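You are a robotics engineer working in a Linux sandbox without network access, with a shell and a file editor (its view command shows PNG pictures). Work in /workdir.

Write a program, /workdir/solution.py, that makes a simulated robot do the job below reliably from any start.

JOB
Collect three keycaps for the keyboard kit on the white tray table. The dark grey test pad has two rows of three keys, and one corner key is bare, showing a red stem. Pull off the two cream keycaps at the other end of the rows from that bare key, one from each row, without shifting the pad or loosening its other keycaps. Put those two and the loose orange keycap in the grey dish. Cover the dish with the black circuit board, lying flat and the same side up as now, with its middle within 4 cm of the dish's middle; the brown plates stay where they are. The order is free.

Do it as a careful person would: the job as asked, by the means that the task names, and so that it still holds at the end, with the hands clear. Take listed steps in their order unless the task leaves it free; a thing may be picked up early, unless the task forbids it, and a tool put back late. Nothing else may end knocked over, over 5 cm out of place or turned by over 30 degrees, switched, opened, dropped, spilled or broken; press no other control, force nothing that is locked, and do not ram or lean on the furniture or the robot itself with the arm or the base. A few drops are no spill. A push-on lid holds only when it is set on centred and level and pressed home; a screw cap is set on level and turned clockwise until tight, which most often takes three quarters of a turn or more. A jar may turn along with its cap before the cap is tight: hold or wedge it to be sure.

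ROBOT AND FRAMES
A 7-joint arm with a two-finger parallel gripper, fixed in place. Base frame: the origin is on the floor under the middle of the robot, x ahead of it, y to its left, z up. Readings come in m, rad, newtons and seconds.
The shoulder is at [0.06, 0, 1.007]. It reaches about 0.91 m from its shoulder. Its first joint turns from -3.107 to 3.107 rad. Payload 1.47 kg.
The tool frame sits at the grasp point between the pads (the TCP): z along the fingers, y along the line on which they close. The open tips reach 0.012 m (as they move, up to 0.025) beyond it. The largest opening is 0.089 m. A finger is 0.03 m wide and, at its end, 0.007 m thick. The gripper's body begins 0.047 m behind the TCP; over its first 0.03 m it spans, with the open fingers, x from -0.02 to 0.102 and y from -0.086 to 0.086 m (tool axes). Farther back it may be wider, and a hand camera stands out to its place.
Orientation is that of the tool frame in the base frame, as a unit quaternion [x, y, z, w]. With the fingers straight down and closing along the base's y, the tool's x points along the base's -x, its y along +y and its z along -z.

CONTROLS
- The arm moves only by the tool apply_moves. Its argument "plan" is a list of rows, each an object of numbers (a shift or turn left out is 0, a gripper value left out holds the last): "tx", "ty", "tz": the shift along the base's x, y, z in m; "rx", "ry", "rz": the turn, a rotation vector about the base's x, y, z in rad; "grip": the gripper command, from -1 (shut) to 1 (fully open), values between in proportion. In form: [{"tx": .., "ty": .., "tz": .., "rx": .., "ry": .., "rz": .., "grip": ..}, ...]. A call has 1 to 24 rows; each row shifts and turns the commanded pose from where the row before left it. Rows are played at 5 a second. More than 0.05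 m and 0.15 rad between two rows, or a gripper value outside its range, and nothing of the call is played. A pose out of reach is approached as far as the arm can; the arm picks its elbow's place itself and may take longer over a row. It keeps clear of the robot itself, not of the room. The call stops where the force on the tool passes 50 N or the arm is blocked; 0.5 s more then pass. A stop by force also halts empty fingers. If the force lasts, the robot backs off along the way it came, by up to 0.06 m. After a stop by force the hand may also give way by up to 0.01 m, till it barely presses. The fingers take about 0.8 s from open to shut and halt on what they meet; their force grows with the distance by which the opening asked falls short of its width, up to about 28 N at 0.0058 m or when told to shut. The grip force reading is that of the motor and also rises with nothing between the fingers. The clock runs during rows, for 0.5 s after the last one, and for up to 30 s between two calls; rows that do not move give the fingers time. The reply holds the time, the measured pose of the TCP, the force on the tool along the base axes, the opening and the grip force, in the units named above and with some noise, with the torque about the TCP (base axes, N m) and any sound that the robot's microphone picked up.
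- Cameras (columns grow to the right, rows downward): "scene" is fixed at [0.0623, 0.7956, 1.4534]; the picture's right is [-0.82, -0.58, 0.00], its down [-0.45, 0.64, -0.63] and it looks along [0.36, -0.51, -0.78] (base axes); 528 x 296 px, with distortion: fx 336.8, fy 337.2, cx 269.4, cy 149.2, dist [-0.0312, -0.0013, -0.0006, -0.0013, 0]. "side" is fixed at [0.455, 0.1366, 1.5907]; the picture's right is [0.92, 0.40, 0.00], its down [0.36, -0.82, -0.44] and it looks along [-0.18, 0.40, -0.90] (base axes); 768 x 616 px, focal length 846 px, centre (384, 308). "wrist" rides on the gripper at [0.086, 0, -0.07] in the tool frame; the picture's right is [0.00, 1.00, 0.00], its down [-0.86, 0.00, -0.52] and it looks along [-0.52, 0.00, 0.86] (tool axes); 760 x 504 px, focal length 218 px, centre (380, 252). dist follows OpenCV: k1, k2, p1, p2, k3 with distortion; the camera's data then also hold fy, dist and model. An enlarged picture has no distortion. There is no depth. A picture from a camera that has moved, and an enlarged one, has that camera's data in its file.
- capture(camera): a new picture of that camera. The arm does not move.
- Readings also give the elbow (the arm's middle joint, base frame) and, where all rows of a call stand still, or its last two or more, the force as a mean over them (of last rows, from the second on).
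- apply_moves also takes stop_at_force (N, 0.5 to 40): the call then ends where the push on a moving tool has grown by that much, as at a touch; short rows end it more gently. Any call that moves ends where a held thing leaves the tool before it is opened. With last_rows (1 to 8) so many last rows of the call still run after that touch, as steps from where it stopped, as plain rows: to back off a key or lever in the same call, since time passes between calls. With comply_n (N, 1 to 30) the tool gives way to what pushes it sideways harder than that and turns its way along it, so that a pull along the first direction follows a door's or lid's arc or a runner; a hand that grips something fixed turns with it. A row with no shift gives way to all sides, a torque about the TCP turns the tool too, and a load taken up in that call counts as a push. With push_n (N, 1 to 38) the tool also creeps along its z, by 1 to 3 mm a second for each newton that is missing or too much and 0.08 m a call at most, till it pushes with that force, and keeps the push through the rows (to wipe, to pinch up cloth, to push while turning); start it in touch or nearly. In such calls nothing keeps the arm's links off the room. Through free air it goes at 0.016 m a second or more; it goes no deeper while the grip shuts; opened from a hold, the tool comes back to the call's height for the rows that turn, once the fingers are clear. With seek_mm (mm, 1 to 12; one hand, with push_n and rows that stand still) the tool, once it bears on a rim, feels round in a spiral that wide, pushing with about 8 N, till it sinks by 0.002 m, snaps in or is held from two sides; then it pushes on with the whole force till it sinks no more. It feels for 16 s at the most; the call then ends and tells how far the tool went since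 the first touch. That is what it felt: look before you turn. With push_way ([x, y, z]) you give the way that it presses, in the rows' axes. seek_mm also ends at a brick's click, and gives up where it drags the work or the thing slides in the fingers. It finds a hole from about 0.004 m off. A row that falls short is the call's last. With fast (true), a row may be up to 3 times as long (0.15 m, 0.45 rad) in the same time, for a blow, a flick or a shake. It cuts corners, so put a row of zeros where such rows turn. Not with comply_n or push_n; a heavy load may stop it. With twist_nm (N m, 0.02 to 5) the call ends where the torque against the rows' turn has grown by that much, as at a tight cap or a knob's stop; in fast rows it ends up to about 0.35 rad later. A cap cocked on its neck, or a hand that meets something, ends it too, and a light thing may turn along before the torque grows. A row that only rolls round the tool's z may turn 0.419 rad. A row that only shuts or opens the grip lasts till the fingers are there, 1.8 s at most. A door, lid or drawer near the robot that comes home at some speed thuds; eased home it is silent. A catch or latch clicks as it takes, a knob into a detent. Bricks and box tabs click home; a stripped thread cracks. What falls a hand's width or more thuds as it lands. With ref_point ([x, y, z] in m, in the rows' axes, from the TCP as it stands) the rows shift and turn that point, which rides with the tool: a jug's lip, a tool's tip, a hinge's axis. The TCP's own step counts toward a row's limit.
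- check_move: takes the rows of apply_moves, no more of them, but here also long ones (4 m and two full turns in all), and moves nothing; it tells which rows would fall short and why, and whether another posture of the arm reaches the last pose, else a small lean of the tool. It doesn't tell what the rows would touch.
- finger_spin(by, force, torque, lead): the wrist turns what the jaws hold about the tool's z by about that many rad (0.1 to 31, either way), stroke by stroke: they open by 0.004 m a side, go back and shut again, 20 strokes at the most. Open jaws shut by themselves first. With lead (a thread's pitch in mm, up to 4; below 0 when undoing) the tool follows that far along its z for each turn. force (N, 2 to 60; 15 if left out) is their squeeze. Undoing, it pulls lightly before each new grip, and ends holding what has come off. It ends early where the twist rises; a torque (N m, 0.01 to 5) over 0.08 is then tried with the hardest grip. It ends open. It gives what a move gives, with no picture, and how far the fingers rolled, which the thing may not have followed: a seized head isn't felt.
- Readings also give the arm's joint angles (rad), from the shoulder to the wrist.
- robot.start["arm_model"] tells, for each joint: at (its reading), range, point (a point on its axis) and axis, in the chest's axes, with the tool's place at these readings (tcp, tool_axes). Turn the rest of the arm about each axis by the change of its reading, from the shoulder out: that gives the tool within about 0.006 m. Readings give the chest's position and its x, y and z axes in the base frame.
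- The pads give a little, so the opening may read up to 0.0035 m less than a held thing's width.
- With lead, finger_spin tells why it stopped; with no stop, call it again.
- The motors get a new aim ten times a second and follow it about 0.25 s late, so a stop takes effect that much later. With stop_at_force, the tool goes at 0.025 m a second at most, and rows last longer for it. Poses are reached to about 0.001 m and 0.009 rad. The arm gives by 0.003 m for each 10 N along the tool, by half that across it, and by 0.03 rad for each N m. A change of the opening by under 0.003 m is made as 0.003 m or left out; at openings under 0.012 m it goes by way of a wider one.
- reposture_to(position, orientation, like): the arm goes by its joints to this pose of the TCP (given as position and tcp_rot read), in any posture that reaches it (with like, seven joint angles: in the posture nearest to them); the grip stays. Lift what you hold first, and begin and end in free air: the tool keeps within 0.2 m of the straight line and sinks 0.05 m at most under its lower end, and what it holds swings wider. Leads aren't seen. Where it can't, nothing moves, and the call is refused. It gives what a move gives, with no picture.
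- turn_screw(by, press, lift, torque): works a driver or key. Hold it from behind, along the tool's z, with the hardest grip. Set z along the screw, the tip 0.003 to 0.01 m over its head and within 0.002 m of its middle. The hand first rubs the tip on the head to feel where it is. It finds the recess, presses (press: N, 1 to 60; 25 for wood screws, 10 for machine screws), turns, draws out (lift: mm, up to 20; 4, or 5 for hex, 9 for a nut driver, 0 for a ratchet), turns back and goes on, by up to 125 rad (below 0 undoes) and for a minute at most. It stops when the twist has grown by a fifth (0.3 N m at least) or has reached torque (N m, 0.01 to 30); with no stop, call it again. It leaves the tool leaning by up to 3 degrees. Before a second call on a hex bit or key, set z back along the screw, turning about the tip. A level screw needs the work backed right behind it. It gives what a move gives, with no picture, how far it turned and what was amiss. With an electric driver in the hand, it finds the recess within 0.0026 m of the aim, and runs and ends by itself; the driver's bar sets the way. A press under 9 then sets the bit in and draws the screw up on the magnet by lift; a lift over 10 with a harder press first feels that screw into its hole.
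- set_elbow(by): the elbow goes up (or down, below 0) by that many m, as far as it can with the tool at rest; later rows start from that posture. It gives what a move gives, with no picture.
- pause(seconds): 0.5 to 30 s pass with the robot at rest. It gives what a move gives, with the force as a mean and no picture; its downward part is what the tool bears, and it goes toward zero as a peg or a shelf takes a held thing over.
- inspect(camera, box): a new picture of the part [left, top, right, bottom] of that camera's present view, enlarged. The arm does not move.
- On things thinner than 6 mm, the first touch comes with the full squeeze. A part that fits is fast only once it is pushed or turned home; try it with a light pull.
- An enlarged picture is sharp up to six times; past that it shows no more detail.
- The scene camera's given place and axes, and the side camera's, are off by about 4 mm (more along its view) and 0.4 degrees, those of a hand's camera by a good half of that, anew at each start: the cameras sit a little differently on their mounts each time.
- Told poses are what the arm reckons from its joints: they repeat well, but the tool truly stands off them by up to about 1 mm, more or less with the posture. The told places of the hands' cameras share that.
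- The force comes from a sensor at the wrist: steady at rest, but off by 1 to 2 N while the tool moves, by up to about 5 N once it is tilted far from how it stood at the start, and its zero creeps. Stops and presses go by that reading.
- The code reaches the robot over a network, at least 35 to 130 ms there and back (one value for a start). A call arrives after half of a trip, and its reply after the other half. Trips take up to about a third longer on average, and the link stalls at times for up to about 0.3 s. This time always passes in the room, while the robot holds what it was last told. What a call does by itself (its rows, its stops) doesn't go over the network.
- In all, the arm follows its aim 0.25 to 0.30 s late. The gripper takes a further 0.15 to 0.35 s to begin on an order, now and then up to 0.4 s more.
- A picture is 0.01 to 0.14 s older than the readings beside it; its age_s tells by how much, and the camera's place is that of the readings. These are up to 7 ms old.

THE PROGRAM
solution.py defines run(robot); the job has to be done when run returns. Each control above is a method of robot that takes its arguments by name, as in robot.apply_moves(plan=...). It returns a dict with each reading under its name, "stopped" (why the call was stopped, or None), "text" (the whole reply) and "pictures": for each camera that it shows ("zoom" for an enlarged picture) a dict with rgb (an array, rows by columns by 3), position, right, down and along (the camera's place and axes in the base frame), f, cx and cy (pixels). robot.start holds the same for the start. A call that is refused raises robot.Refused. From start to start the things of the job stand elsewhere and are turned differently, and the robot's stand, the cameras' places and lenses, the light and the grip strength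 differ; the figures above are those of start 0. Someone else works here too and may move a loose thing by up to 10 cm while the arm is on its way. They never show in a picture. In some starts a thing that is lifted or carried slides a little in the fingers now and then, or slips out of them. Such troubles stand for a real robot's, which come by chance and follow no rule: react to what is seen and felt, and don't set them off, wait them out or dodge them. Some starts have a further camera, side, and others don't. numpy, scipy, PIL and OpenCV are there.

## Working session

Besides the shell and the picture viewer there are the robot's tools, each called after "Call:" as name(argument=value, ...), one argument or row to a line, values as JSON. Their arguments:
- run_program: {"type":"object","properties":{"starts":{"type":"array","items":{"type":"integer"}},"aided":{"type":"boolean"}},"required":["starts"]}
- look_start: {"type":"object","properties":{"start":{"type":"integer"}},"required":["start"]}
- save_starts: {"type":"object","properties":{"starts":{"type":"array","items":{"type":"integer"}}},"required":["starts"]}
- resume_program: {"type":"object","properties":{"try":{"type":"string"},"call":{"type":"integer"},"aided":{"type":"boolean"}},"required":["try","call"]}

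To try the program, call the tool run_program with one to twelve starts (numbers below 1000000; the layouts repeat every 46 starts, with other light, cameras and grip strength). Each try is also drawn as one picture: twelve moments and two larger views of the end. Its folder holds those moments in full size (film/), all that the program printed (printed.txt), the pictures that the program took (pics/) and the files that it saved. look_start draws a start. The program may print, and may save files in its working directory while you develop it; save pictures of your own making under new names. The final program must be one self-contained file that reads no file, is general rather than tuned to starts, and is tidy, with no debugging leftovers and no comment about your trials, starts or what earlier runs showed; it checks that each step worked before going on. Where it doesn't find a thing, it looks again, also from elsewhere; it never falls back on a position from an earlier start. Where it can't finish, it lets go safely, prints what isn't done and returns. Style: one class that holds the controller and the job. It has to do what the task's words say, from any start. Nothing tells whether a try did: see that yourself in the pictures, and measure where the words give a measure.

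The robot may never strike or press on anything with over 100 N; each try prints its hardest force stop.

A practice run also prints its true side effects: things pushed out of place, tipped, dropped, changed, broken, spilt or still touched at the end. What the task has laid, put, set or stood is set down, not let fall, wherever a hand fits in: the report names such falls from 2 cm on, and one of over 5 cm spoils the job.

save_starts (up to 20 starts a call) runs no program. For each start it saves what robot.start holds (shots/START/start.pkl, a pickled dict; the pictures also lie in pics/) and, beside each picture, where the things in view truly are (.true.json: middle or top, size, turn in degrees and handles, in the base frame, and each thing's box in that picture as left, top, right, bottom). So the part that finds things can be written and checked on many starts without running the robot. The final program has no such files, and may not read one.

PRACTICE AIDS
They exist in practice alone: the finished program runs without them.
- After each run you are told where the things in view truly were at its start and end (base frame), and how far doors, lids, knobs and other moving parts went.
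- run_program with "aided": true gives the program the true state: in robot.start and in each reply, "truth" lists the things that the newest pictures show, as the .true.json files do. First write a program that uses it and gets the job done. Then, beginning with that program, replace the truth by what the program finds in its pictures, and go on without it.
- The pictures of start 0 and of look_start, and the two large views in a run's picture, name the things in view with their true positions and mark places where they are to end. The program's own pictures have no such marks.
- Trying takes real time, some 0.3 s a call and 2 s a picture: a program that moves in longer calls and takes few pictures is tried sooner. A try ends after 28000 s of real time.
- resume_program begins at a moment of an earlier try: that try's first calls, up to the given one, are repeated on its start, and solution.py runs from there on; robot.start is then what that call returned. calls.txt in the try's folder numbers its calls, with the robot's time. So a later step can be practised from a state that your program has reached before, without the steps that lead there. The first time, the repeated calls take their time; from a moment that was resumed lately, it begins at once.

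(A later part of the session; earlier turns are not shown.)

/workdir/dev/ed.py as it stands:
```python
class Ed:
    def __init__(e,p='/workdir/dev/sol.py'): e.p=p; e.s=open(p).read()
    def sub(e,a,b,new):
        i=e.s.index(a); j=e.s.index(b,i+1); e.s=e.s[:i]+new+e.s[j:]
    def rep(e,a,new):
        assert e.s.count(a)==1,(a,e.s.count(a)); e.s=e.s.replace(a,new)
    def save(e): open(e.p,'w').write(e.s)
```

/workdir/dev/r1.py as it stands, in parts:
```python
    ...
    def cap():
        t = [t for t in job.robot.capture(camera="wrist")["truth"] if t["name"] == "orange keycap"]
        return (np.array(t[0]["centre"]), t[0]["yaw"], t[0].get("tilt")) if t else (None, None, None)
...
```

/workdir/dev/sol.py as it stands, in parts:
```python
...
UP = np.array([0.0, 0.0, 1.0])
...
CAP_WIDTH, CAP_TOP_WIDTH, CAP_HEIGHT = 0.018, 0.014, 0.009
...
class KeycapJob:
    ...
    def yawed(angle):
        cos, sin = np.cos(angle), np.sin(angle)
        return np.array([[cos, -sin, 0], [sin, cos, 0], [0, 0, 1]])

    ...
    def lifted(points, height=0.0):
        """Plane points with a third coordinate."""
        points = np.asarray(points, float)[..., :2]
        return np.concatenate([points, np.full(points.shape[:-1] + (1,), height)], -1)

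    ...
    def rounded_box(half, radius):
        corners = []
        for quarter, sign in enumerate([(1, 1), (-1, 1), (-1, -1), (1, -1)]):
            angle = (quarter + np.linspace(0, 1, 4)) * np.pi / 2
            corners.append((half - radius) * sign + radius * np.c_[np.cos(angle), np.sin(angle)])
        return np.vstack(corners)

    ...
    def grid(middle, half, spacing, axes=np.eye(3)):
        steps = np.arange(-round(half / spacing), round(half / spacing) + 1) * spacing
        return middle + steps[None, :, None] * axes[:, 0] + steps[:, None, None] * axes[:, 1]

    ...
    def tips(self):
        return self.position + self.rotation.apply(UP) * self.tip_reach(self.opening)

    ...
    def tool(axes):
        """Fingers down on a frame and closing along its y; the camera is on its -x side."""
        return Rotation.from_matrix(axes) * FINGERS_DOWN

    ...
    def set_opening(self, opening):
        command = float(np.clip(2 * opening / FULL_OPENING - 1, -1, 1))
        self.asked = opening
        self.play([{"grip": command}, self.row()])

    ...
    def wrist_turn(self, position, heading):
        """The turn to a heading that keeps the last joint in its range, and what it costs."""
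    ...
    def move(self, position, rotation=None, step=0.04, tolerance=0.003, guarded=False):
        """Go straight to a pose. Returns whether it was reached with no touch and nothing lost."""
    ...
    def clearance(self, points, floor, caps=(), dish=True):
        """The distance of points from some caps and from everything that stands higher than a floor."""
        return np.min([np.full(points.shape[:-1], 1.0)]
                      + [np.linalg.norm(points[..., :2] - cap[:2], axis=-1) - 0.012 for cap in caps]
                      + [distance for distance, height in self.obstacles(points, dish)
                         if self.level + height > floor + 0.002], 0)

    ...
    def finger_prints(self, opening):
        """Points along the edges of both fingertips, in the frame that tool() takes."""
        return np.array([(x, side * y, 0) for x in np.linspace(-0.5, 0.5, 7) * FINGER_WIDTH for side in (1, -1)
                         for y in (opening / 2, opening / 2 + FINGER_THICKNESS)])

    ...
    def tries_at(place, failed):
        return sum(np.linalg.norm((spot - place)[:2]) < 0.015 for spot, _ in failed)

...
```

```bash
cd /workdir; sed -n 1330,1623p dev/sol.py
```

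```text
                break
        return view

    def track_plates(self, view):
        """Follow the plates, which the fingers and the board drag a little."""
        view, (middle, axes) = self.masked(self.beside_dish(view), self.board_body(self.board)), self.plates
        score, pose = self.match_outline(view, PLATES_OUTLINE, self.lifted(middle, self.level + PLATES_HEIGHT), 0.02,
                                         0.001, self.yaw_of(axes) + np.radians(np.arange(-10, 11)), 2, 1, 0.3)
        if score > 0.6:
            self.plates = pose

    def resting_board(self):
        """The board's pose; if it is nearly level, exactly as it would rest on what is under it."""
        middle, axes = self.board
        heights = self.level + BOARD_THICKNESS + np.array([0, PLATES_HEIGHT, DISH_HEIGHT])
        height = heights[np.argmin(np.abs(heights - middle[2]))]
        if self.tilt_of(axes) < np.radians(2) and abs(height - middle[2]) < 0.002:
            return self.lifted(middle, height), self.yawed(self.yaw_of(axes))
        return middle, axes

    def board_lies_low(self):
        return self.board[0][2] < self.level + BOARD_HEIGHT + 0.002

    @staticmethod
    def finger_gaps(width):
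        """How far the open fingers stand off the board's straight edge and its stepped edge."""
        return np.array([0.0034, 0.0094] if width == BOARD_WIDTH else [0.0046, 0.0034])

    def pinch_prints(self, pose, along, width, gaps):
        """Points under the finger at the board's straight edge, and under the one at its stepped edge."""
        middle, axes = pose
        return [middle + np.array([(along + x, edge + side * y, 0) for x in np.linspace(-0.5, 0.5, 5) * FINGER_WIDTH
                                   for y in (gap, gap + FINGER_THICKNESS)]) @ axes.T
                for side, edge, gap in zip((-1, 1), np.array([0, width]) - BOARD_WIDTH / 2, gaps)]

    def plan_pinch(self, failed):
        """Where to pinch the board, how the hand leans against it, and how deep the fingers can go.

        A finger that only stands beside the board holds the straight edge and the lower steps, but
        it rides over the blunt edge of the highest step.
        """
        middle, axes = pose = self.resting_board()
        sides, low, best = np.array([-1, 1]), self.board_lies_low(), (np.inf,)
        for along, width in BOARD_GRIPS:
            spot = middle + axes @ (along, (width - BOARD_WIDTH) / 2, 0)
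            prints = self.pinch_prints(pose, along, width, self.finger_gaps(width))
            grounds = np.array([self.ground(points, dish=not low) for points in prints])
            effort = (abs(along - 0.003) + self.plan_cover(axes, along, width)[0]
                      + 20 * max(self.overreach(spot + 0.04 * UP), 0) + 0.04 * failed.count(width)
                      + 0.1 * (low and self.box_distance(np.vstack(prints), self.dish, DISH_HALF).min() < 0.009))
            for lean in np.radians(np.arange(-12, 13, 2)):
                frame = Rotation.from_rotvec(lean * axes[:, 0]).as_matrix() @ axes
                slopes = sides * frame[2, 1]
                lowest = spot[2] + slopes * width / 2 + np.minimum(slopes, 0) * FINGER_THICKNESS
                depth = (lowest - grounds).min()
                holds = np.minimum(depth - sides * width / 2 * np.sin(lean), 0.004)
                needed = [0.0015, 0.004 if width == BOARD_WIDTH else 0.0015]
                cost = (effort + 0.1 * abs(lean) + 200 * np.maximum(needed - holds, 0).sum()
                        - 20 * holds.max() - 5 * holds.min())
                if cost < best[0]:
                    best = (cost, along, width, lean, depth)
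        return best[1:]

    def lift_board(self, along, width, lean, room):
        """Pinch the board by its long edges and lift it. Returns whether it is held."""
        middle, axes = pose = self.resting_board()
        gaps, low = self.finger_gaps(width), self.board_lies_low()
        if low and self.make_room(np.vstack(self.pinch_prints(pose, along, width, gaps + FINGER_FLARE)), 0.004):
            return False
        spot, opening = middle + axes @ (along, (width - BOARD_WIDTH) / 2, 0), width + gaps.sum()
        rotation = self.tool(self.easiest(spot, axes))
        if not self.travel(spot + (0.025 + self.tip_reach(0.06)) * axes[:, 2], rotation):
            return False
        view = self.look()
        agreement, seen = self.fit_board([self.beside_dish(view)], pose)
        if agreement < 0.5 or np.linalg.norm((seen[0] - middle)[:2]) > 0.004:
            return False
        self.track_dish([view])
        if low and width == BOARD_WIDTH and self.tilt_of(axes) < 0.01:
            # The ledge beside the board is too narrow to feel for, so its height is taken from the board.
            self.move(spot + (0.008 + self.tip_reach(0.06)) * UP, rotation, step=0.01)
            error = self.touch_down(spot)
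            self.play([self.row(0.004 * UP)])
            if abs(error) > 0.0045:
                return False
            middle, spot = middle + error * UP, spot + error * UP
        rotation = Rotation.from_rotvec(lean * axes[:, 0]) * rotation
        normal = -rotation.apply(UP)
        # The fingertips sink as they shut, and one that meets the ground is meant to bear on it.
        depth = min(room + 0.0036, 0.0052 + width / 2 * abs(lean)) - self.tip_reach(width) + self.tip_reach(opening)
        tips = spot + (gaps[1] - gaps[0]) / 2 * axes[:, 1] - depth * normal
        self.set_opening(opening)
        self.move(tips + (depth + 0.004 + width / 2 * abs(lean) + self.tip_reach(opening)) * normal,
                  rotation, 0.003, 0.0006, guarded=True)
        if (self.feel(-normal, (self.tips - tips) @ normal, 0.0008)
                and (spot - self.tips) @ normal < min(room, depth) - 0.002):
            return False
        self.set_opening(width - 0.008)
        middle = middle + ((self.tips - spot) @ axes[:, 1]) * axes[:, 1]
        self.grasp = (self.rotation.inv().apply(middle - self.position), self.rotation.inv().as_matrix() @ axes,
                      along, width)
        if self.holds_board():
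            rise = max(self.level + DISH_HEIGHT + 0.006 - self.tips[2], 0.006)
            self.play([self.row(rise * part * UP) for part in (0.15, 0.25, 0.3, 0.3)])
        elif self.holding:
            self.set_opening(opening)
        return self.holds_board()

    def holds_board(self):
        return abs(self.opening - self.grasp[3]) < 0.003

    def held_board(self):
        return self.position + self.rotation.apply(self.grasp[0]), self.rotation.as_matrix() @ self.grasp[1]

    def plan_cover(self, axes, along, width):
        """The cost and the pose of the best way to lay a board that is gripped so on the dish."""
        middle, frame = self.dish
        frame = frame @ self.yawed(np.pi * (frame[:, 0] @ axes[:, 0] < 0))
        points = self.lifted(self.along_outline(BOARD_OUTLINE, 0.01)[0]) @ frame.T
        best = (np.inf,)
        for shift in np.arange(-0.021, 0.022, 0.003):
            place = middle + shift * frame[:, 0] - 0.005 * frame[:, 1]
            room = self.clearance(place + points, self.level + DISH_HEIGHT).min()
            cost = (abs(shift) + 10 * max(0.004 - room, 0)
                    + 20 * max(self.overreach(place + along * frame[:, 0] + 0.025 * UP), 0))
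            if width < BOARD_WIDTH:
                prints = np.vstack(self.pinch_prints((place, frame), along, width, (0, 0)))
                cost += 2 * max(0.003 - self.clearance(prints, self.level + DISH_HEIGHT - 0.006).min(), 0)
            if cost < best[0]:
                best = (cost, (place, frame))
        return best

    def carry_board(self, place, frame):
        """Move the held board, level and just above the rim. Returns whether it is still held."""
        height = self.level + DISH_HEIGHT + 0.006 + 0.03 * abs(self.grasp[2]) + self.tip_reach(self.opening)
        self.move(self.lifted(self.position, height),
                  Rotation.from_matrix(self.yawed(self.yaw_of(self.held_board()[1])) @ self.grasp[1].T), step=0.005)
        if self.holds_board():
            rotation = Rotation.from_matrix(frame @ self.grasp[1].T)
            self.move(self.lifted(place - rotation.apply(self.grasp[0]), height), rotation, step=0.02)
        self.board = self.held_board()
        return self.holds_board()

    def lay_board(self):
        """Set the held board down on the dish; if the dish is not under it, back on the plates."""
        self.board = self.held_board()
        for _ in range(3):
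            self.track_dish(self.views_of_dish())
            if not self.carry_board(*self.plan_cover(self.board[1], *self.grasp[2:])[1]):
                return
            if ((self.track_dish([self.look()]) or 0) < 0.012
                    and self.feel(-UP, self.board[0][2] - self.level - DISH_HEIGHT + 0.004, 0.0012)):
                break
        else:
            if self.carry_board(*self.plates):
                self.feel(-UP, self.board[0][2] - self.level, 0.0015)
        self.board = self.held_board()
        if self.holds_board():
            self.set_opening(self.grasp[3] + 0.006)

    def dish_lies_open(self):
        outline = self.board[0] + self.lifted(self.along_outline(BOARD_OUTLINE, 0.01)[0]) @ self.board[1].T
        return self.board_lies_low() and self.box_distance(outline, self.dish, DISH_HALF).min() > -0.005

    def dish_is_covered(self, tolerance):
        middle, axes = self.board
        return (np.linalg.norm((middle - self.dish[0])[:2]) < tolerance and self.tilt_of(axes) < np.radians(5)
                and abs(middle[2] - self.dish[0][2] - BOARD_THICKNESS) < 0.005)

    # ------------------------------------------------------------------- the job

    def take_stock(self):
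        """Find and measure the tray, the pad, the board and the dish. Returns whether all are there."""
        if not (self.find_tray() and self.find_pad() and self.find_board()):
            return False
        self.plates = self.board
        self.level = self.board[0][2] + self.feel_height(*self.board) - BOARD_HEIGHT
        return self.find_dish()

    def deliver(self, held):
        """Put a held cap in the dish and look at the dish; note where a cap may have got away."""
        held = held or self.holding
        if not (held and self.put_in_dish()):
            self.losses.append(self.tips)
        return self.find_dish(added=int(held))

    def collect_cream_caps(self):
        """Take the end caps off the pad. Returns whether both stems are bare."""
        keys_tried, failed, squeezes = [], [], 0
        for _ in range(14):
            view = self.find_pad()
            if view is None:
                return False
            askew = self.read_keys(view)
            if not (askew or self.capped):
                return True
            caps = self.losses and self.spot_caps(view, self.pad_point(END_KEYS.mean(0)), 0.03, self.lies_astray)
            strays = [centre for _, centre, _ in caps if self.tries_at(centre, failed) < 2]
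            strays += [place for place in askew if self.tries_at(place, failed) < 6]
            if strays:
                self.deliver(self.pick_cap(strays[0], failed))
            elif not self.capped:
                return False
            elif self.loose_caps < 2 and squeezes < 3:
                self.loosen_caps()
                squeezes += 1
            else:
                keys_tried.append(self.choose_key(keys_tried))
                self.deliver(self.pull_cap(keys_tried[-1], len(self.capped) == 2))
                squeezes = 0
        return False

    def stray_sightings(self):
        """Places outside the dish that may hold a cap: the orange one, then any that got away."""
        for view in self.surveys():
            place = self.spot_orange(view)
            if place is not None:
                if self.lies_astray(place):
                    yield place
                break
        middle, axes = self.tray
        places = [middle + axes @ (x, y, 0) for x in (-0.09, 0.09) for y in (-0.15, 0, 0.15)]
        places.sort(key=lambda place: np.linalg.norm(place - self.dish[0]))
        for near in self.losses[:-3:-1] + places:
            for view in islice(self.views_around(self.lifted(near, self.level), 0.15, 0.12, 0.035), 2):
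                yield from (cap[1] for cap in self.spot_caps(view, near, 0.105, self.lies_astray))

    def fill_dish(self):
        """Put every loose cap in the dish and lay it flat. Returns whether the dish then holds three."""
        failed = []
        for _ in range(12):
            if len(self.in_dish) >= 3:
                break
            near = next((place for place in self.stray_sightings() if self.tries_at(place, failed) < 4), None)
            if near is None or not self.deliver(self.pick_cap(near, failed)):
                break
        for attempt in range(4):
            # While one is missing, any cap may be lying on it.
            raised = [cap for cap in self.caps_in_dish() if abs(cap[1][2, 2]) < 0.95 or len(self.in_dish) < 3]
            if not raised:
                break
            self.tip_cap_over(raised[attempt % len(raised)], attempt // 2)
            self.find_dish()
        return len(self.in_dish) >= 3

    def cover_dish(self):
        """Lay the board on the dish. Returns whether it is then seen to lie there."""
        failed = []
        for attempt in range(10):
            view = self.find_board()
            if view is None:
                return False
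            if attempt:
                self.track_dish([view], 0.13 if self.board_lies_low() else 0.045)
                if self.dish_is_covered(0.025 if attempt < 4 else 0.035):
                    return True
                self.track_plates(view)
                if self.dish_lies_open() and not (self.find_dish() and self.fill_dish()):
                    return False
            pinch = self.plan_pinch(failed)
            if self.lift_board(*pinch):
                failed = []
                self.lay_board()
            else:
                failed.append(pinch[1])
            self.move(self.position + 0.025 * UP, step=0.005)
        return bool(self.find_board()) and self.dish_is_covered(0.035)

    def withdraw(self):
        """Set down whatever is still held, and take the hand clear."""
        if self.level is None:
            return
        if self.holding:
            self.feel(-UP, self.tips[2] - self.level, 0.0015)
            self.set_opening(min(self.opening + 0.007, FULL_OPENING))
        self.move(self.within_reach(self.lifted(self.position, max(self.level + 0.2, self.position[2]))))

    def run(self):
        steps = [(self.take_stock, "finding the tray, the test pad, the circuit board and the dish"),
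                 (self.collect_cream_caps, "taking the two cream keycaps off the pad"),
                 (self.fill_dish, "putting the three keycaps in the dish"),
                 (self.cover_dish, "covering the dish with the circuit board")]
        try:
            while steps and steps[0][0]():
                del steps[0]
        except self.robot.Refused as refusal:
            print(f"The robot refused a call: {refusal}")
        finally:
            self.withdraw()
        print(f"Not done: {'; '.join(name for _, name in steps)}." if steps else "Done.")


def run(robot):
    KeycapJob(robot).run()
```

```bash
cd /workdir; cat dev/build.sh; cat dev/hook.py; cat dev/r1.py; cat dev/lg.sh; cat dev/off2.py; ls runs | tail -15; grep -n "def clearance" -A42 dev/sol.py; grep -n "def finger_prints" -A10 dev/sol.py
```

```text
#!/bin/sh
# usage: build.sh [extra.py [run call]]  -> solution.py with logging (and the job's state at that call)
cd /workdir; cat dev/sol.py dev/hook.py $1 > solution.py
[ -n "$2" ] && python3 -c "
import pickle,base64,sys
S=pickle.load(open('runs/$2/states.pkl','rb')); n=max(k for k in S if k<=$3)
print('_STATE=(%d,%r)'%($3,base64.b64encode(S[n])))" >> solution.py
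python3 -m py_compile solution.py && echo built


# ======================= practice-only logging =======================
import time as _time, traceback as _tb, pickle as _pickle, base64 as _b64
_STATES = {}
_LOG = open("log.txt", "w")
def _fmt(v):
    if isinstance(v, dict): return "view" if "rgb" in v else str(list(v))
    if isinstance(v, Rotation): return "R(%.0f,tilt %.1f)" % (np.degrees(KeycapJob.yaw_of((v*FINGERS_DOWN.inv()).as_matrix())), np.degrees(KeycapJob.tilt_of((v*FINGERS_DOWN.inv()).as_matrix())))
    if isinstance(v, np.ndarray):
        if v.shape == (3, 3): return "A(%.1f,tilt %.1f)" % (np.degrees(KeycapJob.yaw_of(v)), np.degrees(KeycapJob.tilt_of(v)))
        return str(np.round(v, 4).tolist()) if v.size < 8 else "arr%s" % (v.shape,)
    if isinstance(v, (tuple, list)): return "(" + ",".join(_fmt(x) for x in v[:8]) + ")"
    if isinstance(v, (float, np.floating)): return "%.4f" % v if abs(v) > 2e-4 or v == 0 else "%.0fe-6" % (v * 1e6)
    return str(v)[:40]
class _Spy:
    WATCH = ("orange keycap", "grey test dish", "black circuit board", "six-key test pad", "keycap one", "keycap four", "keycap two", "keycap five", "brown stepped plate")
    def __init__(s, robot):
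        s._r = robot; s.start = dict(robot.start)
        if "wrist" not in (s.start.get("pictures") or {}): s.start["pictures"] = {c: robot.capture(camera=c)["pictures"][c] for c in ("wrist", "scene")}
        s.start.setdefault("chest position", [0, 0, 1.0069])
        s.Refused = robot.Refused; s.n = 0; s.T = {}; s.see(robot.start)
    def see(s, o):
        for t in o.get("truth", []) or []:
            if t["name"] in s.WATCH and "centre" in t and not ("plate" in t["name"] and t["centre"][2] < 0.7425):
                v = (t["centre"], t.get("yaw"), t.get("tilt")); old = s.T.get(t["name"])
                if old is None or np.abs(np.subtract(old[0], v[0])).max() > 0.0011 or abs((old[2] or 0)-(v[2] or 0)) > 1:
                    print("      TRUTH", t["name"], v, file=_LOG); s.T[t["name"]] = v
    def __getattr__(s, name):
        f = getattr(s._r, name)
        def call(**kw):
            o = f(**kw); s.n += 1
            if "position" in o:
                print("    #%d %s%s t%.0f p%s F%s M%s w%.4f g%.0f j7 %.2f%s%s" % (s.n, name[:5], len(kw.get("plan", [])) or "", o["clock"], o["position"], o.get("mean force", o["ft_force"]), o["wrist_torque"], o["gripper_width"], o["gripper_force"], o["joint angles"][6],
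                      " STOP " + o["stopped"][:60] if o["stopped"] else "", "".join(" SOUND %s" % v for k, v in o.items() if "sound" in k or "heard" in k)), file=_LOG, flush=True)
            else: print("    #%d %s %s" % (s.n, name, kw), file=_LOG, flush=True)
            s.see(o); return o
        return call
_STORY = []; _SHORT = dict(loosen_caps="loosen", pull_cap="pull", pick_cap="pick", put_in_dish="put", plan_nudge="nudge", tip_cap_over="tip", lift_board="lift", lay_board="lay", drag_board="drag", measure_pad="pad")
def _trace(name):
    f = getattr(KeycapJob, name)
    def g(self, *a, **k):
        r = f(self, *a, **k); print("%s -> %s" % (name, _fmt(r if name not in ("track_plates", "measure_board") else self.plates if name == "track_plates" else (r, self.board))), file=_LOG, flush=True)
        _STATES[self.robot.n] = _pickle.dumps({k: v for k, v in self.__dict__.items() if k not in ("robot", "reading")})
        if name in _SHORT: _STORY.append(_SHORT[name] + ("" if r is None else "-" if r is False else "+"))
        return r
    setattr(KeycapJob, name, g)
for _n in """spot_pad red_area fit_pad measure_pad read_keys track_pad choose_key loosen_caps lower_to_keys pinch_cap draw_cap_off pull_cap spot_orange spot_caps measure_cap plan_grasp pick_cap plan_release
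 locate_cap put_in_dish track_dish touch_down measure_board lift_board lay_board carry_board dish_is_covered find_tray find_dish plan_nudge tip_cap_over carry plan_pinch track_plates dish_shows_under_board""".split():
    if hasattr(KeycapJob, _n): _trace(_n)
def run(robot):
    job = KeycapJob(_Spy(robot))
    if "_STATE" in globals():
        job.robot.n = _STATE[0]; job.__dict__.update(_pickle.loads(_b64.b64decode(_STATE[1])))
    try: globals().get("_main", KeycapJob.run)(job)
    except Exception: print("".join(l for l in _tb.format_exc().splitlines(True) if "solution.py" in l or not l.startswith(" ")))
    _pickle.dump(_STATES, open("states.pkl", "wb"))
    print(" ".join(_STORY)); print("t=%.0f calls=%d level=%.4f" % (job.reading["clock"], job.robot.n, job.level or 0))


def _main(job):
    def cap():
        t = [t for t in job.robot.capture(camera="wrist")["truth"] if t["name"] == "orange keycap"]
        return (np.array(t[0]["centre"]), t[0]["yaw"], t[0].get("tilt")) if t else (None, None, None)
    job.asked = job.opening; z = 0.7668; job.level = 0.74
    c, yaw, tilt = cap()
    job.travel(job.lifted(c, z + 0.03), job.tool(job.easiest(c, job.yawed(np.pi / 2))), 0.034)
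    for skew, off in [(28, 0.0), (-28, 0.01), (31, 0.01), (-31, 0.01), (34, 0.01), (-34, 0.01), (37, 0.008), (-37, 0.008), (40, 0.008), (-40, 0.008), (43, 0.008), (-43, 0.008), (30, 0.012), (-30, 0.012)]:
        c, yaw, tilt = cap()
        if c is None: print("lost"); break
        axes = job.easiest(c, job.yawed(np.radians(yaw + skew)), 4)
        place = c + off * axes[:, 0] * np.sign(axes[:, 0] @ ([0.405, 0.40, 0] - c) + 1e-9)
        job.move(job.lifted(place, z + 0.03), job.tool(axes), tolerance=0.0007)
        job.move(job.lifted(place, z), job.tool(axes), 0.008, tolerance=0.0007, guarded=True)
        log = []
        for stage in np.arange(0.024, 0.0125, -0.0032):
            job.set_opening(stage); log.append("%.1f/%.0f" % (job.opening * 1000, job.reading["gripper_force"]))
        job.set_opening(0.034); job.move(job.position + 0.03 * UP)
        c2, yaw2, tilt2 = cap()
        print(skew, off, *log, None if c2 is None else np.round((c2 - c) @ axes * 1000) * np.sign((place - c) @ axes[:, 0] + 1e-9), tilt2)
#!/bin/sh
# usage: lg.sh run [from_call to_call]  : compact log
r=/workdir/runs/$1; [ -d $r ] || r=$(ls -d /workdir/runs/$1* | tail -1)
if [ -z "$2" ]; then awk '/^    #/{n=$1; if ($0 ~ /SOUND|left the tool/) {s=$0; sub(/.*(SOUND|STOP)/,"",s); print "   " n " " substr(s,1,50)}; next} /^match_outline|^fit_outline/{next} {print n, $0}' $r/log.txt | cut -c1-170
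else awk -v a=$2 -v b=$3 '/^    #/{n=substr($1,2)+0} n>=a && n<=b' $r/log.txt | sed 's/stopped in row/row/; s/the force on the tool changed by as much/touch/' | cut -c1-190; fi
import sys,time,types,pickle; sys.path.insert(0,'/workdir/dev')
from common import load,pic
from sol import *
np.set_printoptions(suppress=True,precision=4,linewidth=200)
def job(run,call):
    s,T=load(0); j=KeycapJob(types.SimpleNamespace(start=s))
    S=pickle.load(open(f'/workdir/runs/{run}/states.pkl','rb')); n=max(k for k in S if k<=call)
    j.__dict__.update(pickle.loads(S[n])); return j
def view(j,run,name):
    return j.corrected(j.as_view(pic(f'/workdir/runs/{run}/pics/{name}')),j.camera_fix)
def draw(j,v,centre,axes,col=(0,255,0),img=None):
    img=v['rgb'].copy() if img is None else img
    P=j.project(v,centre+CAP_CORNERS@axes.T)
    for f in CAP_FACES:
        for k in range(4): cv2.line(img,tuple((P[f[k-1]]*16).astype(int)),tuple((P[f[k]]*16).astype(int)),col,1,cv2.LINE_AA,4)
    return img
082_start212
082_start213
082_start214
082_start215
082_start216
082_start217
082_start218
082_start219
082_start220
082_start221
082_start222
082_start223
083_start215
084_start215
085_start223
1024:    def clearance(self, points, floor, caps=(), dish=True):
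1025-        """The distance of points from some caps and from everything that stands higher than a floor."""
1026-        return np.min([np.full(points.shape[:-1], 1.0)]
1027-                      + [np.linalg.norm(points[..., :2] - cap[:2], axis=-1) - 0.012 for cap in caps]
1028-                      + [distance for distance, height in self.obstacles(points, dish)
1029-                         if self.level + height > floor + 0.002], 0)
1030-
1031-    def ground(self, points, dish):
1032-        """The height of the highest thing under some points; the dish counts as full of caps."""
1033-        things = self.obstacles(points, dish)
1034-        things.append((self.box_distance(points, self.dish, DISH_HALF), dish * (DISH_FLOOR + CAP_HEIGHT)))
1035-        return self.level + max((height for distance, height in things if distance.min() < 0.002), default=0)
1036-
1037-    def finger_prints(self, opening):
1038-        """Points along the edges of both fingertips, in the frame that tool() takes."""
1039-        return np.array([(x, side * y, 0) for x in np.linspace(-0.5, 0.5, 7) * FINGER_WIDTH for side in (1, -1)
1040-                         for y in (opening / 2, opening / 2 + FINGER_THICKNESS)])
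1041-
1042-    def spot_orange(self, view):
1043-        """The orange cap's rough place in a wide view, or None."""
1044-        places = self.grid(self.lifted(self.tray[0], self.level + 0.006), 0.25, 0.001)
1045-        image, seen = self.sample(view, places)
1046-        colour = cv2.blur(self.orangeness(image), (7, 7))
1047-        ring = cv2.getStructuringElement(cv2.MORPH_ELLIPSE, (47, 47)).astype(np.float32)
1048-        ring[7:-7, 7:-7] = 0
1049-        scores = cv2.erode(colour, np.ones((5, 5))) - cv2.filter2D(colour, -1, ring / ring.sum())
1050-        scores *= seen & (self.box_distance(places, self.tray, TRAY_HALF) < -0.008)
1051-        return places[np.unravel_index(np.argmax(scores), scores.shape)] if scores.max() > 0.55 else None
1052-
1053-    def cap_clues(self, view, places):
1054-        """Two maps of a view: its edges, as sharpness and twice their angle, and its dark print."""
1055-        image, seen = self.sample(view, places)
1056-        shade = cv2.GaussianBlur(np.log(image + 10), (0, 0), 0.6)
1057-        ink = cv2.morphologyEx(shade[..., 0], cv2.MORPH_BLACKHAT, np.ones((5, 5), np.uint8))
1058-        shade -= cv2.GaussianBlur(shade, (0, 0), 4)
1059-        slope = (cv2.Sobel(shade, -1, 1, 0) + 1j * cv2.Sobel(shade, -1, 0, 1)) / 8
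1060-        power = gaussian_filter((np.abs(slope) ** 2).mean(2), 1.0)
1061-        edges = seen * gaussian_filter((slope ** 2).mean(2), 1.0) / (power + 0.008 ** 2)
1062-        return edges.astype(np.complex64), seen * gaussian_filter(np.clip(2 * ink - 0.3, 0, 1), 4)
1063-
1064-    @staticmethod
1065-    def cap_sketch(corners, eye, height):
1066-        """A cap as seen on a level plane, in complex numbers.
1037:    def finger_prints(self, opening):
1038-        """Points along the edges of both fingertips, in the frame that tool() takes."""
1039-        return np.array([(x, side * y, 0) for x in np.linspace(-0.5, 0.5, 7) * FINGER_WIDTH for side in (1, -1)
1040-                         for y in (opening / 2, opening / 2 + FINGER_THICKNESS)])
1041-
1042-    def spot_orange(self, view):
1043-        """The orange cap's rough place in a wide view, or None."""
1044-        places = self.grid(self.lifted(self.tray[0], self.level + 0.006), 0.25, 0.001)
1045-        image, seen = self.sample(view, places)
1046-        colour = cv2.blur(self.orangeness(image), (7, 7))
1047-        ring = cv2.getStructuringElement(cv2.MORPH_ELLIPSE, (47, 47)).astype(np.float32)
```

```bash
cd /workdir; cat dev/e14.py; echo ------; cat dev/e13.py; ls runs/082_start215; sed -n 105,145p runs/082_start215/calls.txt | cut -c1-220
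```

```text
from ed import Ed
e=Ed()
e.rep('''        self.set_opening(max(opening - 0.018, 0.003))
''','''        # A skew cap is squeezed outward as it turns; short steps keep it from striking a wall beside it.
        for stage in np.arange(opening - 0.009, 0.0125, -0.0032):
            self.set_opening(stage)
        self.set_opening(np.clip(opening - 0.018, 0.003, 0.009))
''')
e.save()
------
from ed import Ed
e=Ed()
e.rep('''        """Follow a small shift of the pad in a close view. Returns whether it is still there."""
        pixels, keys = self.find_legends(view, self.pad_is_whole)
        if len(keys) < least:
            return False
        shifts = self.onto_plane(view, pixels, self.pad) - keys
        shift = np.median(shifts, axis=0)
        if np.linalg.norm(shift) > 0.005 or np.median(np.linalg.norm(shifts - shift, axis=1)) > 0.0008:
            return False
        self.pad = self.pad[0] + self.pad[1] @ self.lifted(shift), self.pad[1]
        return True
''','''        """Follow a small shift or turn of the pad in a close view. Returns whether it is still there."""
        pixels, keys = self.find_legends(view, self.pad_is_whole)
        if len(keys) < least:
            return False
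        seen = self.onto_plane(view, pixels, self.pad)
        angle = np.angle(np.vdot(*((points - points.mean(0)) @ [1, 1j] for points in (keys, seen))))
        turn = self.yawed(angle if len(keys) >= 3 and abs(angle) > 0.025 else 0.0)
        shifts = seen - keys @ turn[:2, :2].T
        shift = np.median(shifts, axis=0)
        if np.linalg.norm(shift) > 0.007 or np.median(np.linalg.norm(shifts - shift, axis=1)) > 0.0008:
            return False
        self.pad = self.pad[0] + self.pad[1] @ self.lifted(shift), self.pad[1] @ turn
        return True
''')
e.rep('''        plan = self.box_distance(points, self.dish, DISH_HALF).min() < margin and self.plan_nudge(points, margin)
        if not plan:
            return False
        distance, axes = plan
''','''        plan = (self.box_distance(points, self.dish, DISH_HALF).min() < margin
                and abs(self.dish_turn) < np.radians(10) and self.plan_nudge(points, margin))
        if not plan:
            return False
        (distance, axes), yaw = plan, self.yaw_of(self.dish[1])
''')
e.rep('''        self.move(self.position + 0.03 * UP, step=0.01)
        self.find_dish()
        return True

    # ------------------------------------------------------------------- the pad
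''','''        self.move(self.position + 0.03 * UP, step=0.01)
        self.find_dish()
        self.dish_turn += self.wrap(self.yaw_of(self.dish[1]) - yaw, np.pi)
        return True

    # ------------------------------------------------------------------- the pad
''')
e.rep('''        self.asked = FULL_OPENING
''','''        self.asked, self.dish_turn = FULL_OPENING, 0.0
''')
e.save()
calls.txt
film
film.png
pics
printed.txt
solution.py
105 152.4 s apply_moves
106 152.5 s capture
107 156.1 s apply_moves
108 159.4 s apply_moves
109 160.7 s apply_moves
110 162.3 s apply_moves
111 163.3 s apply_moves
112 164.8 s apply_moves
113 166.0 s apply_moves
114 166.1 s inspect
115 170.5 s apply_moves
116 170.5 s inspect
117 172.4 s apply_moves
118 172.4 s capture
119 174.7 s apply_moves
120 175.6 s apply_moves
121 175.7 s inspect
122 177.1 s apply_moves
123 180.1 s apply_moves
124 181.0 s apply_moves
125 181.1 s inspect
126 182.8 s apply_moves
127 184.6 s apply_moves
128 187.2 s apply_moves
129 189.8 s apply_moves
130 190.5 s apply_moves
131 191.7 s apply_moves
132 193.2 s apply_moves
133 194.2 s apply_moves
134 195.1 s apply_moves
135 196.1 s apply_moves
136 197.8 s apply_moves
137 200.0 s apply_moves
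138 201.0 s apply_moves
139 202.9 s apply_moves
140 204.3 s apply_moves
141 204.3 s inspect
142 210.5 s apply_moves
143 210.6 s inspect
144 218.8 s apply_moves
145 218.8 s inspect
```

```bash
cd /workdir; for r in 083_start215 084_start215 085_start223; do echo == $r; cat runs/$r/printed.txt | cut -c1-260 | head -40; done; sed -n 1005,1024p dev/sol.py
```

```text
== 083_start215
{'stopped': None, 'clock': 196.1, 'position': [0.4252, 0.3814, 0.7668], 'tcp_rot': [0.738, -0.675, 0.001, 0.0], 'ft_force': [-0.1, -0.3, -0.6], 'gripper_width': 0.0233, 'gripper_force': 27.1}
== 084_start215
{'stopped': None, 'clock': 201.4, 'position': [0.4375, 0.4462, 0.8058], 'tcp_rot': [1.0, 0.025, -0.003, -0.002], 'ft_force': [-0.1, -0.5, -0.5], 'gripper_width': 0.0233, 'gripper_force': 27.2}
== 085_start223
28 0.0 23.6/0 21.6/2 18.8/0 16.4/16 [-1. -1.  0.] 0
-28 0.01 23.6/0 21.2/1 17.2/0 15.6/18 [-3. -0. -0.] 0
31 0.01 24.0/0 15.6/2 17.6/0 15.6/17 [-2. -0. -0.] 0
-31 0.01 24.0/0 19.2/0 18.0/0 16.4/17 [-6.  0. -0.] 0
34 0.01 23.6/0 22.0/27 22.0/17 22.0/17 [-0.  1. -0.] 0
-34 0.01 24.0/0 21.2/0 20.4/18 20.4/18 [-0. -0. -0.] 0
37 0.008 24.4/0 23.2/18 23.2/18 23.2/22 [-1.  1. -0.] 0
-37 0.008 24.0/0 21.2/0 20.4/15 20.4/16 [ 1. -1. -0.] 0
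40 0.008 23.6/0 22.8/18 22.8/18 22.8/22 [-0. -0. -0.] 0
-40 0.008 24.0/0 20.8/0 20.8/18 20.8/17 [-0. -0. -0.] 0
43 0.008 24.0/0 22.4/17 22.4/17 22.4/22 [-0. -0. -0.] 0
-43 0.008 23.6/0 21.2/1 21.2/15 21.2/15 [-1.  1. -0.] 0
30 0.012 24.4/0 16.4/3 17.6/0 16.0/16 [-4. -0. -0.] 0
-30 0.012 24.4/0 20.4/0 16.8/9 16.8/16 [-3. -0. -0.] 0

t=195 calls=158 level=0.7400
                          self.pad_height(points, KEY_HEIGHT), self.level + BOARD_HEIGHT], self.level)

    def obstacles(self, points, dish=True):
        """For each thing on the tray, the distance of some points from it and its height."""
        things = [(-self.box_distance(points, self.tray, TRAY_HALF - TRAY_RIM_WIDTH), TRAY_RIM_HEIGHT),
                  (self.box_distance(points, self.plates, PLATES_HALF), PLATES_HEIGHT)]
        if dish and self.dish:
            wall = np.maximum(self.box_distance(points, self.dish, DISH_HALF + 0.001),
                              -self.box_distance(points, self.dish, DISH_HALF - DISH_WALL))
            things.append((wall, DISH_HEIGHT))
        if self.pad:
            case = np.clip(self.pad_height(points.reshape(-1, 3).mean(0), KEY_HEIGHT) - self.level, 0.012, 0.03)
            things.append((self.box_distance(points, self.pad_case(), PAD_HALF), case))
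            for keys, width, height in (([*OTHER_KEYS, *self.capped], CAP_WIDTH, KEY_HEIGHT),
                                        ([BARE_KEY, *END_KEYS], SWITCH_WIDTH, SWITCH_HEIGHT)):
                things += [(self.box_distance(points, (self.pad_point(key), self.pad[1]), width / 2), case + height)
                           for key in keys]
        return things

    def clearance(self, points, floor, caps=(), dish=True):
```

View /workdir/runs/082_start215/film.png

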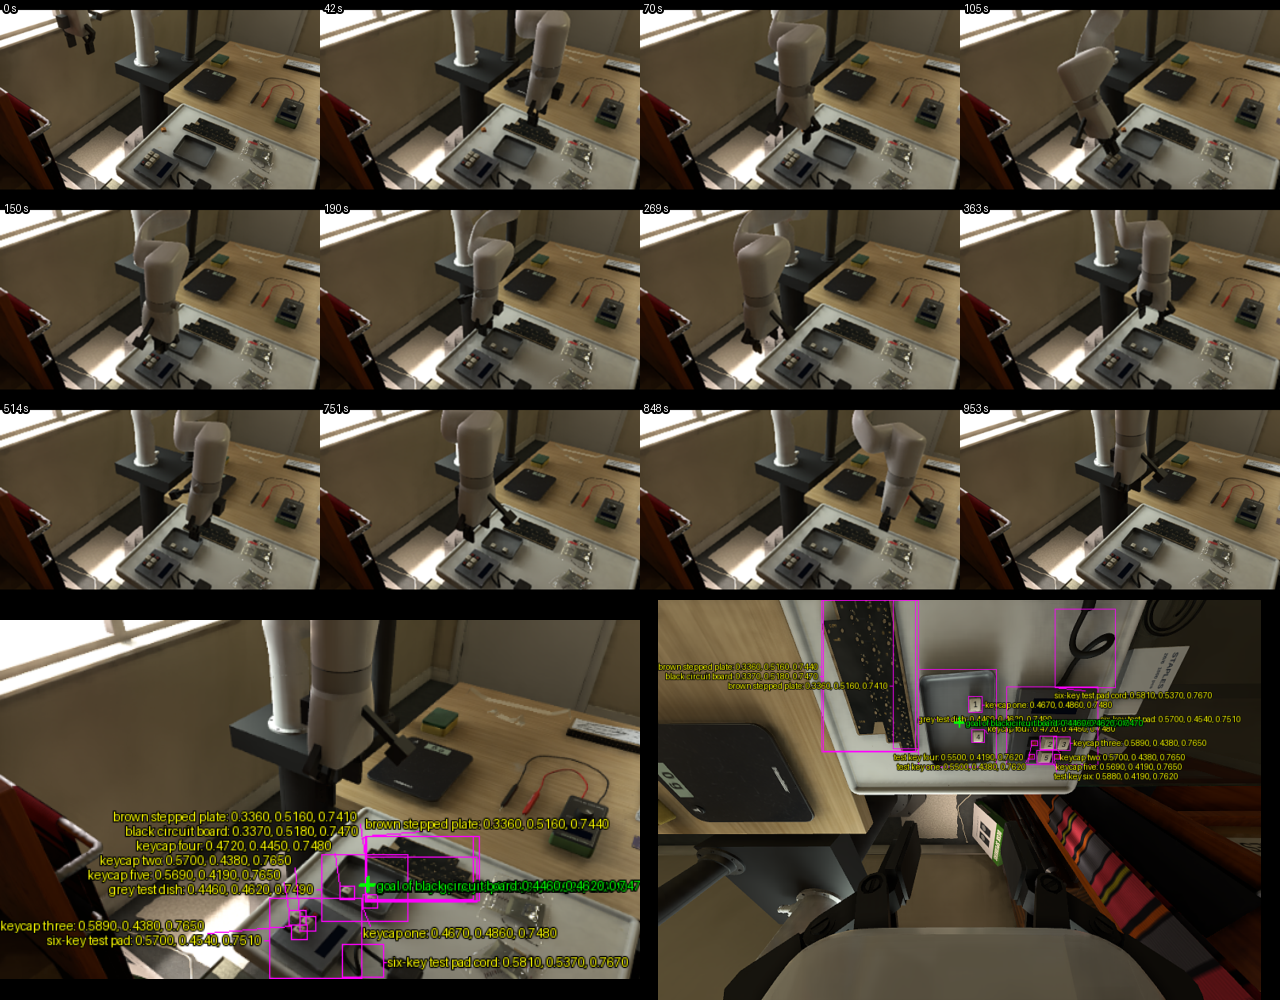

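```bash
cd /workdir; ls runs/082_start215/pics | sed -n 1,80p | tr '\n' ' '; cat dev/mont.py
```

```text
000_scene.json 000_scene.png 000_side.json 000_side.png 000_wrist.json 000_wrist.png 003_wrist.json 003_wrist.png 004_zoom.json 004_zoom.png 007_wrist.json 007_wrist.png 010_zoom.json 010_zoom.png 012_zoom.json 012_zoom.png 014_zoom.json 014_zoom.png 017_zoom.json 017_zoom.png 019_zoom.json 019_zoom.png 031_zoom.json 031_zoom.png 034_zoom.json 034_zoom.png 036_zoom.json 036_zoom.png 049_wrist.json 049_wrist.png 051_zoom.json 051_zoom.png 054_zoom.json 054_zoom.png 057_zoom.json 057_zoom.png 074_zoom.json 074_zoom.png 078_zoom.json 078_zoom.png 095_wrist.json 095_wrist.png 098_wrist.json 098_wrist.png 107_zoom.json 107_zoom.png 110_zoom.json 110_zoom.png 113_zoom.json 113_zoom.png 128_wrist.json 128_wrist.png 137_zoom.json 137_zoom.png 140_zoom.json 140_zoom.png 142_wrist.json 142_wrist.png 145_zoom.json 145_zoom.png 150_zoom.json 150_zoom.png 168_zoom.json 168_zoom.png 171_zoom.json 171_zoom.png 173_zoom.json 173_zoom.png 177_zoom.json 177_zoom.png 179_wrist.json 179_wrist.png 181_zoom.json 181_zoom.png 185_zoom.json 185_zoom.png 189_zoom.json 189_zoom.png 193_zoom.json 193_zoom.png import sys,cv2,numpy as np
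out,cols,w=sys.argv[1],int(sys.argv[2]),int(sys.argv[3]); ims=[]
for f in sys.argv[4:]:
    im=cv2.imread(f); s=w/im.shape[1]; im=cv2.resize(im,None,fx=s,fy=s,interpolation=cv2.INTER_AREA if s<1 else cv2.INTER_CUBIC); cv2.putText(im,'/'.join(f.split('/')[-3:]).replace('pics/','')[:-4],(3,14),0,.5,(0,255,255),1); ims.append(im)
H=max(i.shape[0] for i in ims); ims=[np.pad(i,((0,H-i.shape[0]),(0,w-i.shape[1]),(0,0))) for i in ims]
while len(ims)%cols: ims.append(np.zeros_like(ims[0]))
cv2.imwrite(out,np.vstack([np.hstack(ims[j:j+cols]) for j in range(0,len(ims),cols)]))
```

```bash
cd /workdir; python3 dev/mont.py dev/m.png 3 420 runs/082_start215/pics/142_wrist.png runs/082_start215/pics/145_zoom.png runs/082_start215/pics/150_zoom.png
```

```text
(no output)
```

View /workdir/dev/m.png

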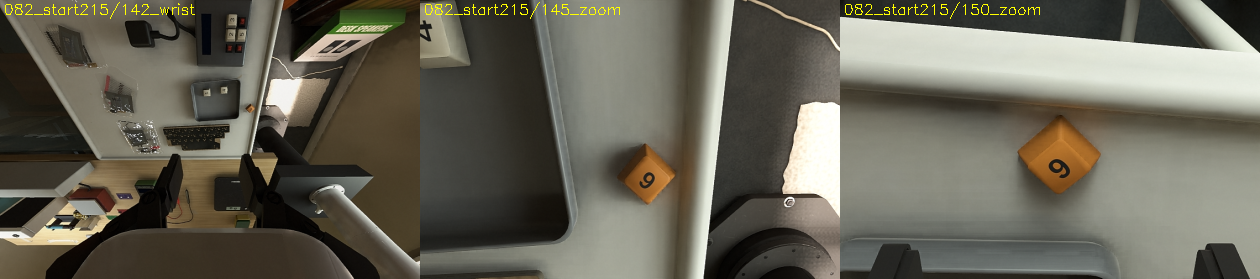

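```bash
cd /workdir/dev; cat > e15.py <<'EOF'
from ed import Ed
e=Ed()
e.rep('''    def pick_cap(self, near, failed):
''','''    def turn_cap(self, centre):
        """Turn a pinched cap where it lies, towards free ground, and let it go. Returns whether there was room."""
        release = self.opening + 0.006
        outline = np.vstack([self.tips - centre + self.finger_prints(release) @ self.yawed(self.heading).T,
                             self.lifted(self.rounded_box(np.full(2, 0.013), 0.013))])
        shifts = self.grid(np.zeros(3), 0.012, 0.003).reshape(-1, 1, 3)
        best = (-np.inf,)
        for turn in np.radians([-28, -20, 20, 28]):
            rooms = self.clearance(centre + shifts + outline @ self.yawed(turn).T, self.tips[2]).min(1)
            merit = min(rooms.max(), 0.004) + 0.01 * abs(turn) - 1e-4 * self.wrist_turn(centre, self.heading + turn)[1]
            if rooms.max() > 0 and merit > best[0]:
                best = (merit, turn, shifts[np.argmax(rooms), 0])
        if len(best) == 1:
            return False
        _, turn, shift = best
        self.move(centre + shift + self.yawed(turn) @ (self.position - centre),
                  self.tool(self.yawed(self.heading + turn)), 0.003, guarded=True)
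        self.set_opening(release)
        self.move(self.position + 0.03 * UP, step=0.01)
        return True

    def pick_cap(self, near, failed):
''')
e.rep('''            self.set_opening(stage)
        self.set_opening(np.clip(opening - 0.018, 0.003, 0.009))
''','''            self.set_opening(stage)
            # Held across its corners, it could shoot out on the way.
            if (self.opening > CAP_WIDTH + 0.0015 and self.reading["gripper_force"] > 8 and self.holding
                    and self.tries_at(place, failed) < 3 and self.turn_cap(cap[0])):
                return False
        self.set_opening(np.clip(opening - 0.018, 0.003, 0.009))
''')
e.save()
EOF
python3 e15.py; sed -i 's/_SHORT = dict(/_SHORT = dict(turn_cap="TURN", /; s/ locate_cap put_in_dish/ turn_cap locate_cap put_in_dish/' hook.py; cd ..; sh dev/build.sh; awk 'length>120' dev/sol.py
```

```text
built
```

Call:
run_program(
  starts=[215,31,77],
  aided=true,
)

```text
start 215: the program ran to its end; ended at 288 s after 195 calls; force stops 0; side effects: none; picture: runs/086_start215/film.png
truly, at the start (base frame, m): keycap four middle [0.551, 0.415, 0.765], turned 0.0 degrees; test dish top [0.454, 0.514, 0.744], turned -86.0 degrees; keycap one middle [0.551, 0.434, 0.765], turned 0.0 degrees; orange keycap middle [0.425, 0.373, 0.744], turned 48.0 degrees; black circuit board middle [0.337, 0.518, 0.747], turned -90.0 degrees; grey test dish middle [0.454, 0.514, 0.749], turned -86.0 degrees; six-key test pad middle [0.57, 0.45, 0.751], turned 0.0 degrees; striped scarf middle [0.756, 0.171, 0.776]; keycap five middle [0.57, 0.415, 0.765], turned 0.0 degrees
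truly, at the end (base frame, m): keycap four middle [0.478, 0.496, 0.748], turned 3.0 degrees; test dish top [0.455, 0.514, 0.744], turned -86.0 degrees; keycap one middle [0.475, 0.536, 0.748], turned 3.0 degrees; orange keycap middle [0.439, 0.536, 0.748], turned 93.0 degrees; black circuit board middle [0.461, 0.518, 0.759], turned -88.0 degrees; grey test dish middle [0.455, 0.514, 0.749], turned -86.0 degrees; six-key test pad middle [0.569, 0.453, 0.751], turned -2.0 degrees; six-key test pad cord middle [0.581, 0.537, 0.767]; test key one middle [0.55, 0.438, 0.762], slid to -0.0 (shut 0.0, open 0.004); keycap two middle [0.569, 0.437, 0.765], turned -2.0 degrees; test key four middle [0.549, 0.419, 0.762], slid to -0.0 (shut 0.0, open 0.004); keycap five middle [0.568, 0.418, 0.765], turned -2.0 degrees; keycap three middle [0.588, 0.437, 0.765], turned -2.0 degrees; six-key test pad plug middle [0.57, 0.6, 0.761], turned 1.0 degrees; test key six middle [0.587, 0.418, 0.762], slid to -0.0 (shut 0.0, open 0.004); brown stepped plate middle [0.341, 0.518, 0.744], turned -91.0 degrees
truly, parts that move: test key six slides from 0 (shut) to 4 (open) mm: -0 at the start, -0 to -0 on the way, -0 at the end; test key four slides from 0 (shut) to 4 (open) mm: -0 at the start, -0 to -0 on the way, -0 at the end; test key one slides from 0 (shut) to 4 (open) mm: -0 at the start, -0 to -0 on the way, -0 at the end
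Done.
pad+ loosen pull+ put+ pull+ put+ TURN+ pick- pick+ put+ lift+ lay
t=288 calls=195 level=0.7401

start 31: the program ran to its end; ended at 292 s after 197 calls; force stops 1, the hardest at 50 N; side effects: none; picture: runs/086_start31/film.png
truly, at the start (base frame, m): keycap four middle [0.551, 0.415, 0.765], turned 0.0 degrees; test dish top [0.454, 0.514, 0.744], turned -86.0 degrees; keycap one middle [0.551, 0.434, 0.765], turned 0.0 degrees; orange keycap middle [0.425, 0.373, 0.744], turned 48.0 degrees; black circuit board middle [0.337, 0.518, 0.747], turned -90.0 degrees; grey test dish middle [0.454, 0.514, 0.749], turned -86.0 degrees; six-key test pad middle [0.57, 0.45, 0.751], turned 0.0 degrees; striped scarf middle [0.756, 0.171, 0.776]; keycap five middle [0.57, 0.415, 0.765], turned 0.0 degrees; test key six middle [0.589, 0.415, 0.762], slid to -0.0 (shut 0.0, open 0.004); keycap two middle [0.57, 0.434, 0.765], turned 0.0 degrees
truly, at the end (base frame, m): keycap four middle [0.477, 0.497, 0.748], turned 3.0 degrees; test dish top [0.455, 0.514, 0.744], turned -86.0 degrees; keycap one middle [0.474, 0.537, 0.748], turned 5.0 degrees; orange keycap middle [0.433, 0.503, 0.748], turned 3.0 degrees; black circuit board middle [0.458, 0.518, 0.759], turned -88.0 degrees; grey test dish middle [0.455, 0.514, 0.749], turned -86.0 degrees; six-key test pad middle [0.569, 0.448, 0.751], turned 0.0 degrees; six-key test pad cord middle [0.579, 0.534, 0.766]; test key one middle [0.55, 0.432, 0.762], slid to -0.0 (shut 0.0, open 0.004); keycap two middle [0.569, 0.432, 0.765], turned 0.0 degrees; test key four middle [0.55, 0.413, 0.762], slid to -0.0 (shut 0.0, open 0.004); keycap five middle [0.569, 0.413, 0.765], turned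 0.0 degrees; keycap three middle [0.588, 0.432, 0.765], turned 0.0 degrees; six-key test pad plug middle [0.57, 0.599, 0.761], turned -1.0 degrees; test key six middle [0.588, 0.413, 0.762], slid to -0.0 (shut 0.0, open 0.004); brown stepped plate middle [0.34, 0.517, 0.744], turned -90.0 degrees
truly, parts that move: test key six slides from 0 (shut) to 4 (open) mm: -0 at the start, -0 to -0 on the way, -0 at the end; test key four slides from 0 (shut) to 4 (open) mm: -0 at the start, -0 to 1.2 on the way, -0 at the end; test key one slides from 0 (shut) to 4 (open) mm: -0 at the start, -0 to -0 on the way, -0 at the end
Done.
pad+ loosen pull+ put+ pull+ put+ TURN+ pick- pick+ put+ lift+ lay
t=292 calls=197 level=0.7406

start 77: the program ran to its end; ended at 314 s after 202 calls; force stops 0; side effects: none; picture: runs/086_start77/film.png
truly, at the start (base frame, m): keycap four middle [0.551, 0.415, 0.765], turned 0.0 degrees; test dish top [0.454, 0.514, 0.744], turned -86.0 degrees; keycap one middle [0.551, 0.434, 0.765], turned 0.0 degrees; orange keycap middle [0.425, 0.373, 0.744], turned 48.0 degrees; black circuit board middle [0.337, 0.518, 0.747], turned -90.0 degrees; grey test dish middle [0.454, 0.514, 0.749], turned -86.0 degrees; six-key test pad middle [0.57, 0.45, 0.751], turned 0.0 degrees; striped scarf middle [0.756, 0.171, 0.776]; keycap five middle [0.57, 0.415, 0.765], turned 0.0 degrees; test key six middle [0.589, 0.415, 0.762], slid to -0.0 (shut 0.0, open 0.004)
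truly, at the end (base frame, m): keycap four middle [0.478, 0.532, 0.748], turned 2.0 degrees; test dish top [0.455, 0.514, 0.744], turned -86.0 degrees; keycap one middle [0.461, 0.493, 0.748], turned 5.0 degrees; orange keycap middle [0.439, 0.53, 0.748], turned 95.0 degrees; black circuit board middle [0.457, 0.52, 0.759], turned -90.0 degrees; grey test dish middle [0.455, 0.514, 0.749], turned -86.0 degrees; six-key test pad middle [0.569, 0.448, 0.751], turned 0.0 degrees; six-key test pad cord middle [0.579, 0.534, 0.766]; test key one middle [0.55, 0.432, 0.762], slid to -0.0 (shut 0.0, open 0.004); keycap two middle [0.569, 0.432, 0.765], turned 0.0 degrees; test key four middle [0.55, 0.413, 0.762], slid to -0.0 (shut 0.0, open 0.004); keycap five middle [0.569, 0.413, 0.765], turned 0.0 degrees; keycap three middle [0.588, 0.432, 0.765], turned 0.0 degrees; six-key test pad plug middle [0.57, 0.599, 0.761], turned -1.0 degrees; test key six middle [0.588, 0.413, 0.762], slid to -0.0 (shut 0.0, open 0.004); brown stepped plate middle [0.34, 0.517, 0.744], turned -90.0 degrees
truly, parts that move: test key six slides from 0 (shut) to 4 (open) mm: -0 at the start, -0 to -0 on the way, -0 at the end; test key four slides from 0 (shut) to 4 (open) mm: -0 at the start, -0 to 0.4 on the way, -0 at the end; test key one slides from 0 (shut) to 4 (open) mm: -0 at the start, -0 to -0 on the way, -0 at the end
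Done.
pad+ loosen pull+ put+ pull+ put+ pick- pick+ put+ lift+ lay lift+ lay
t=314 calls=202 level=0.7398
```

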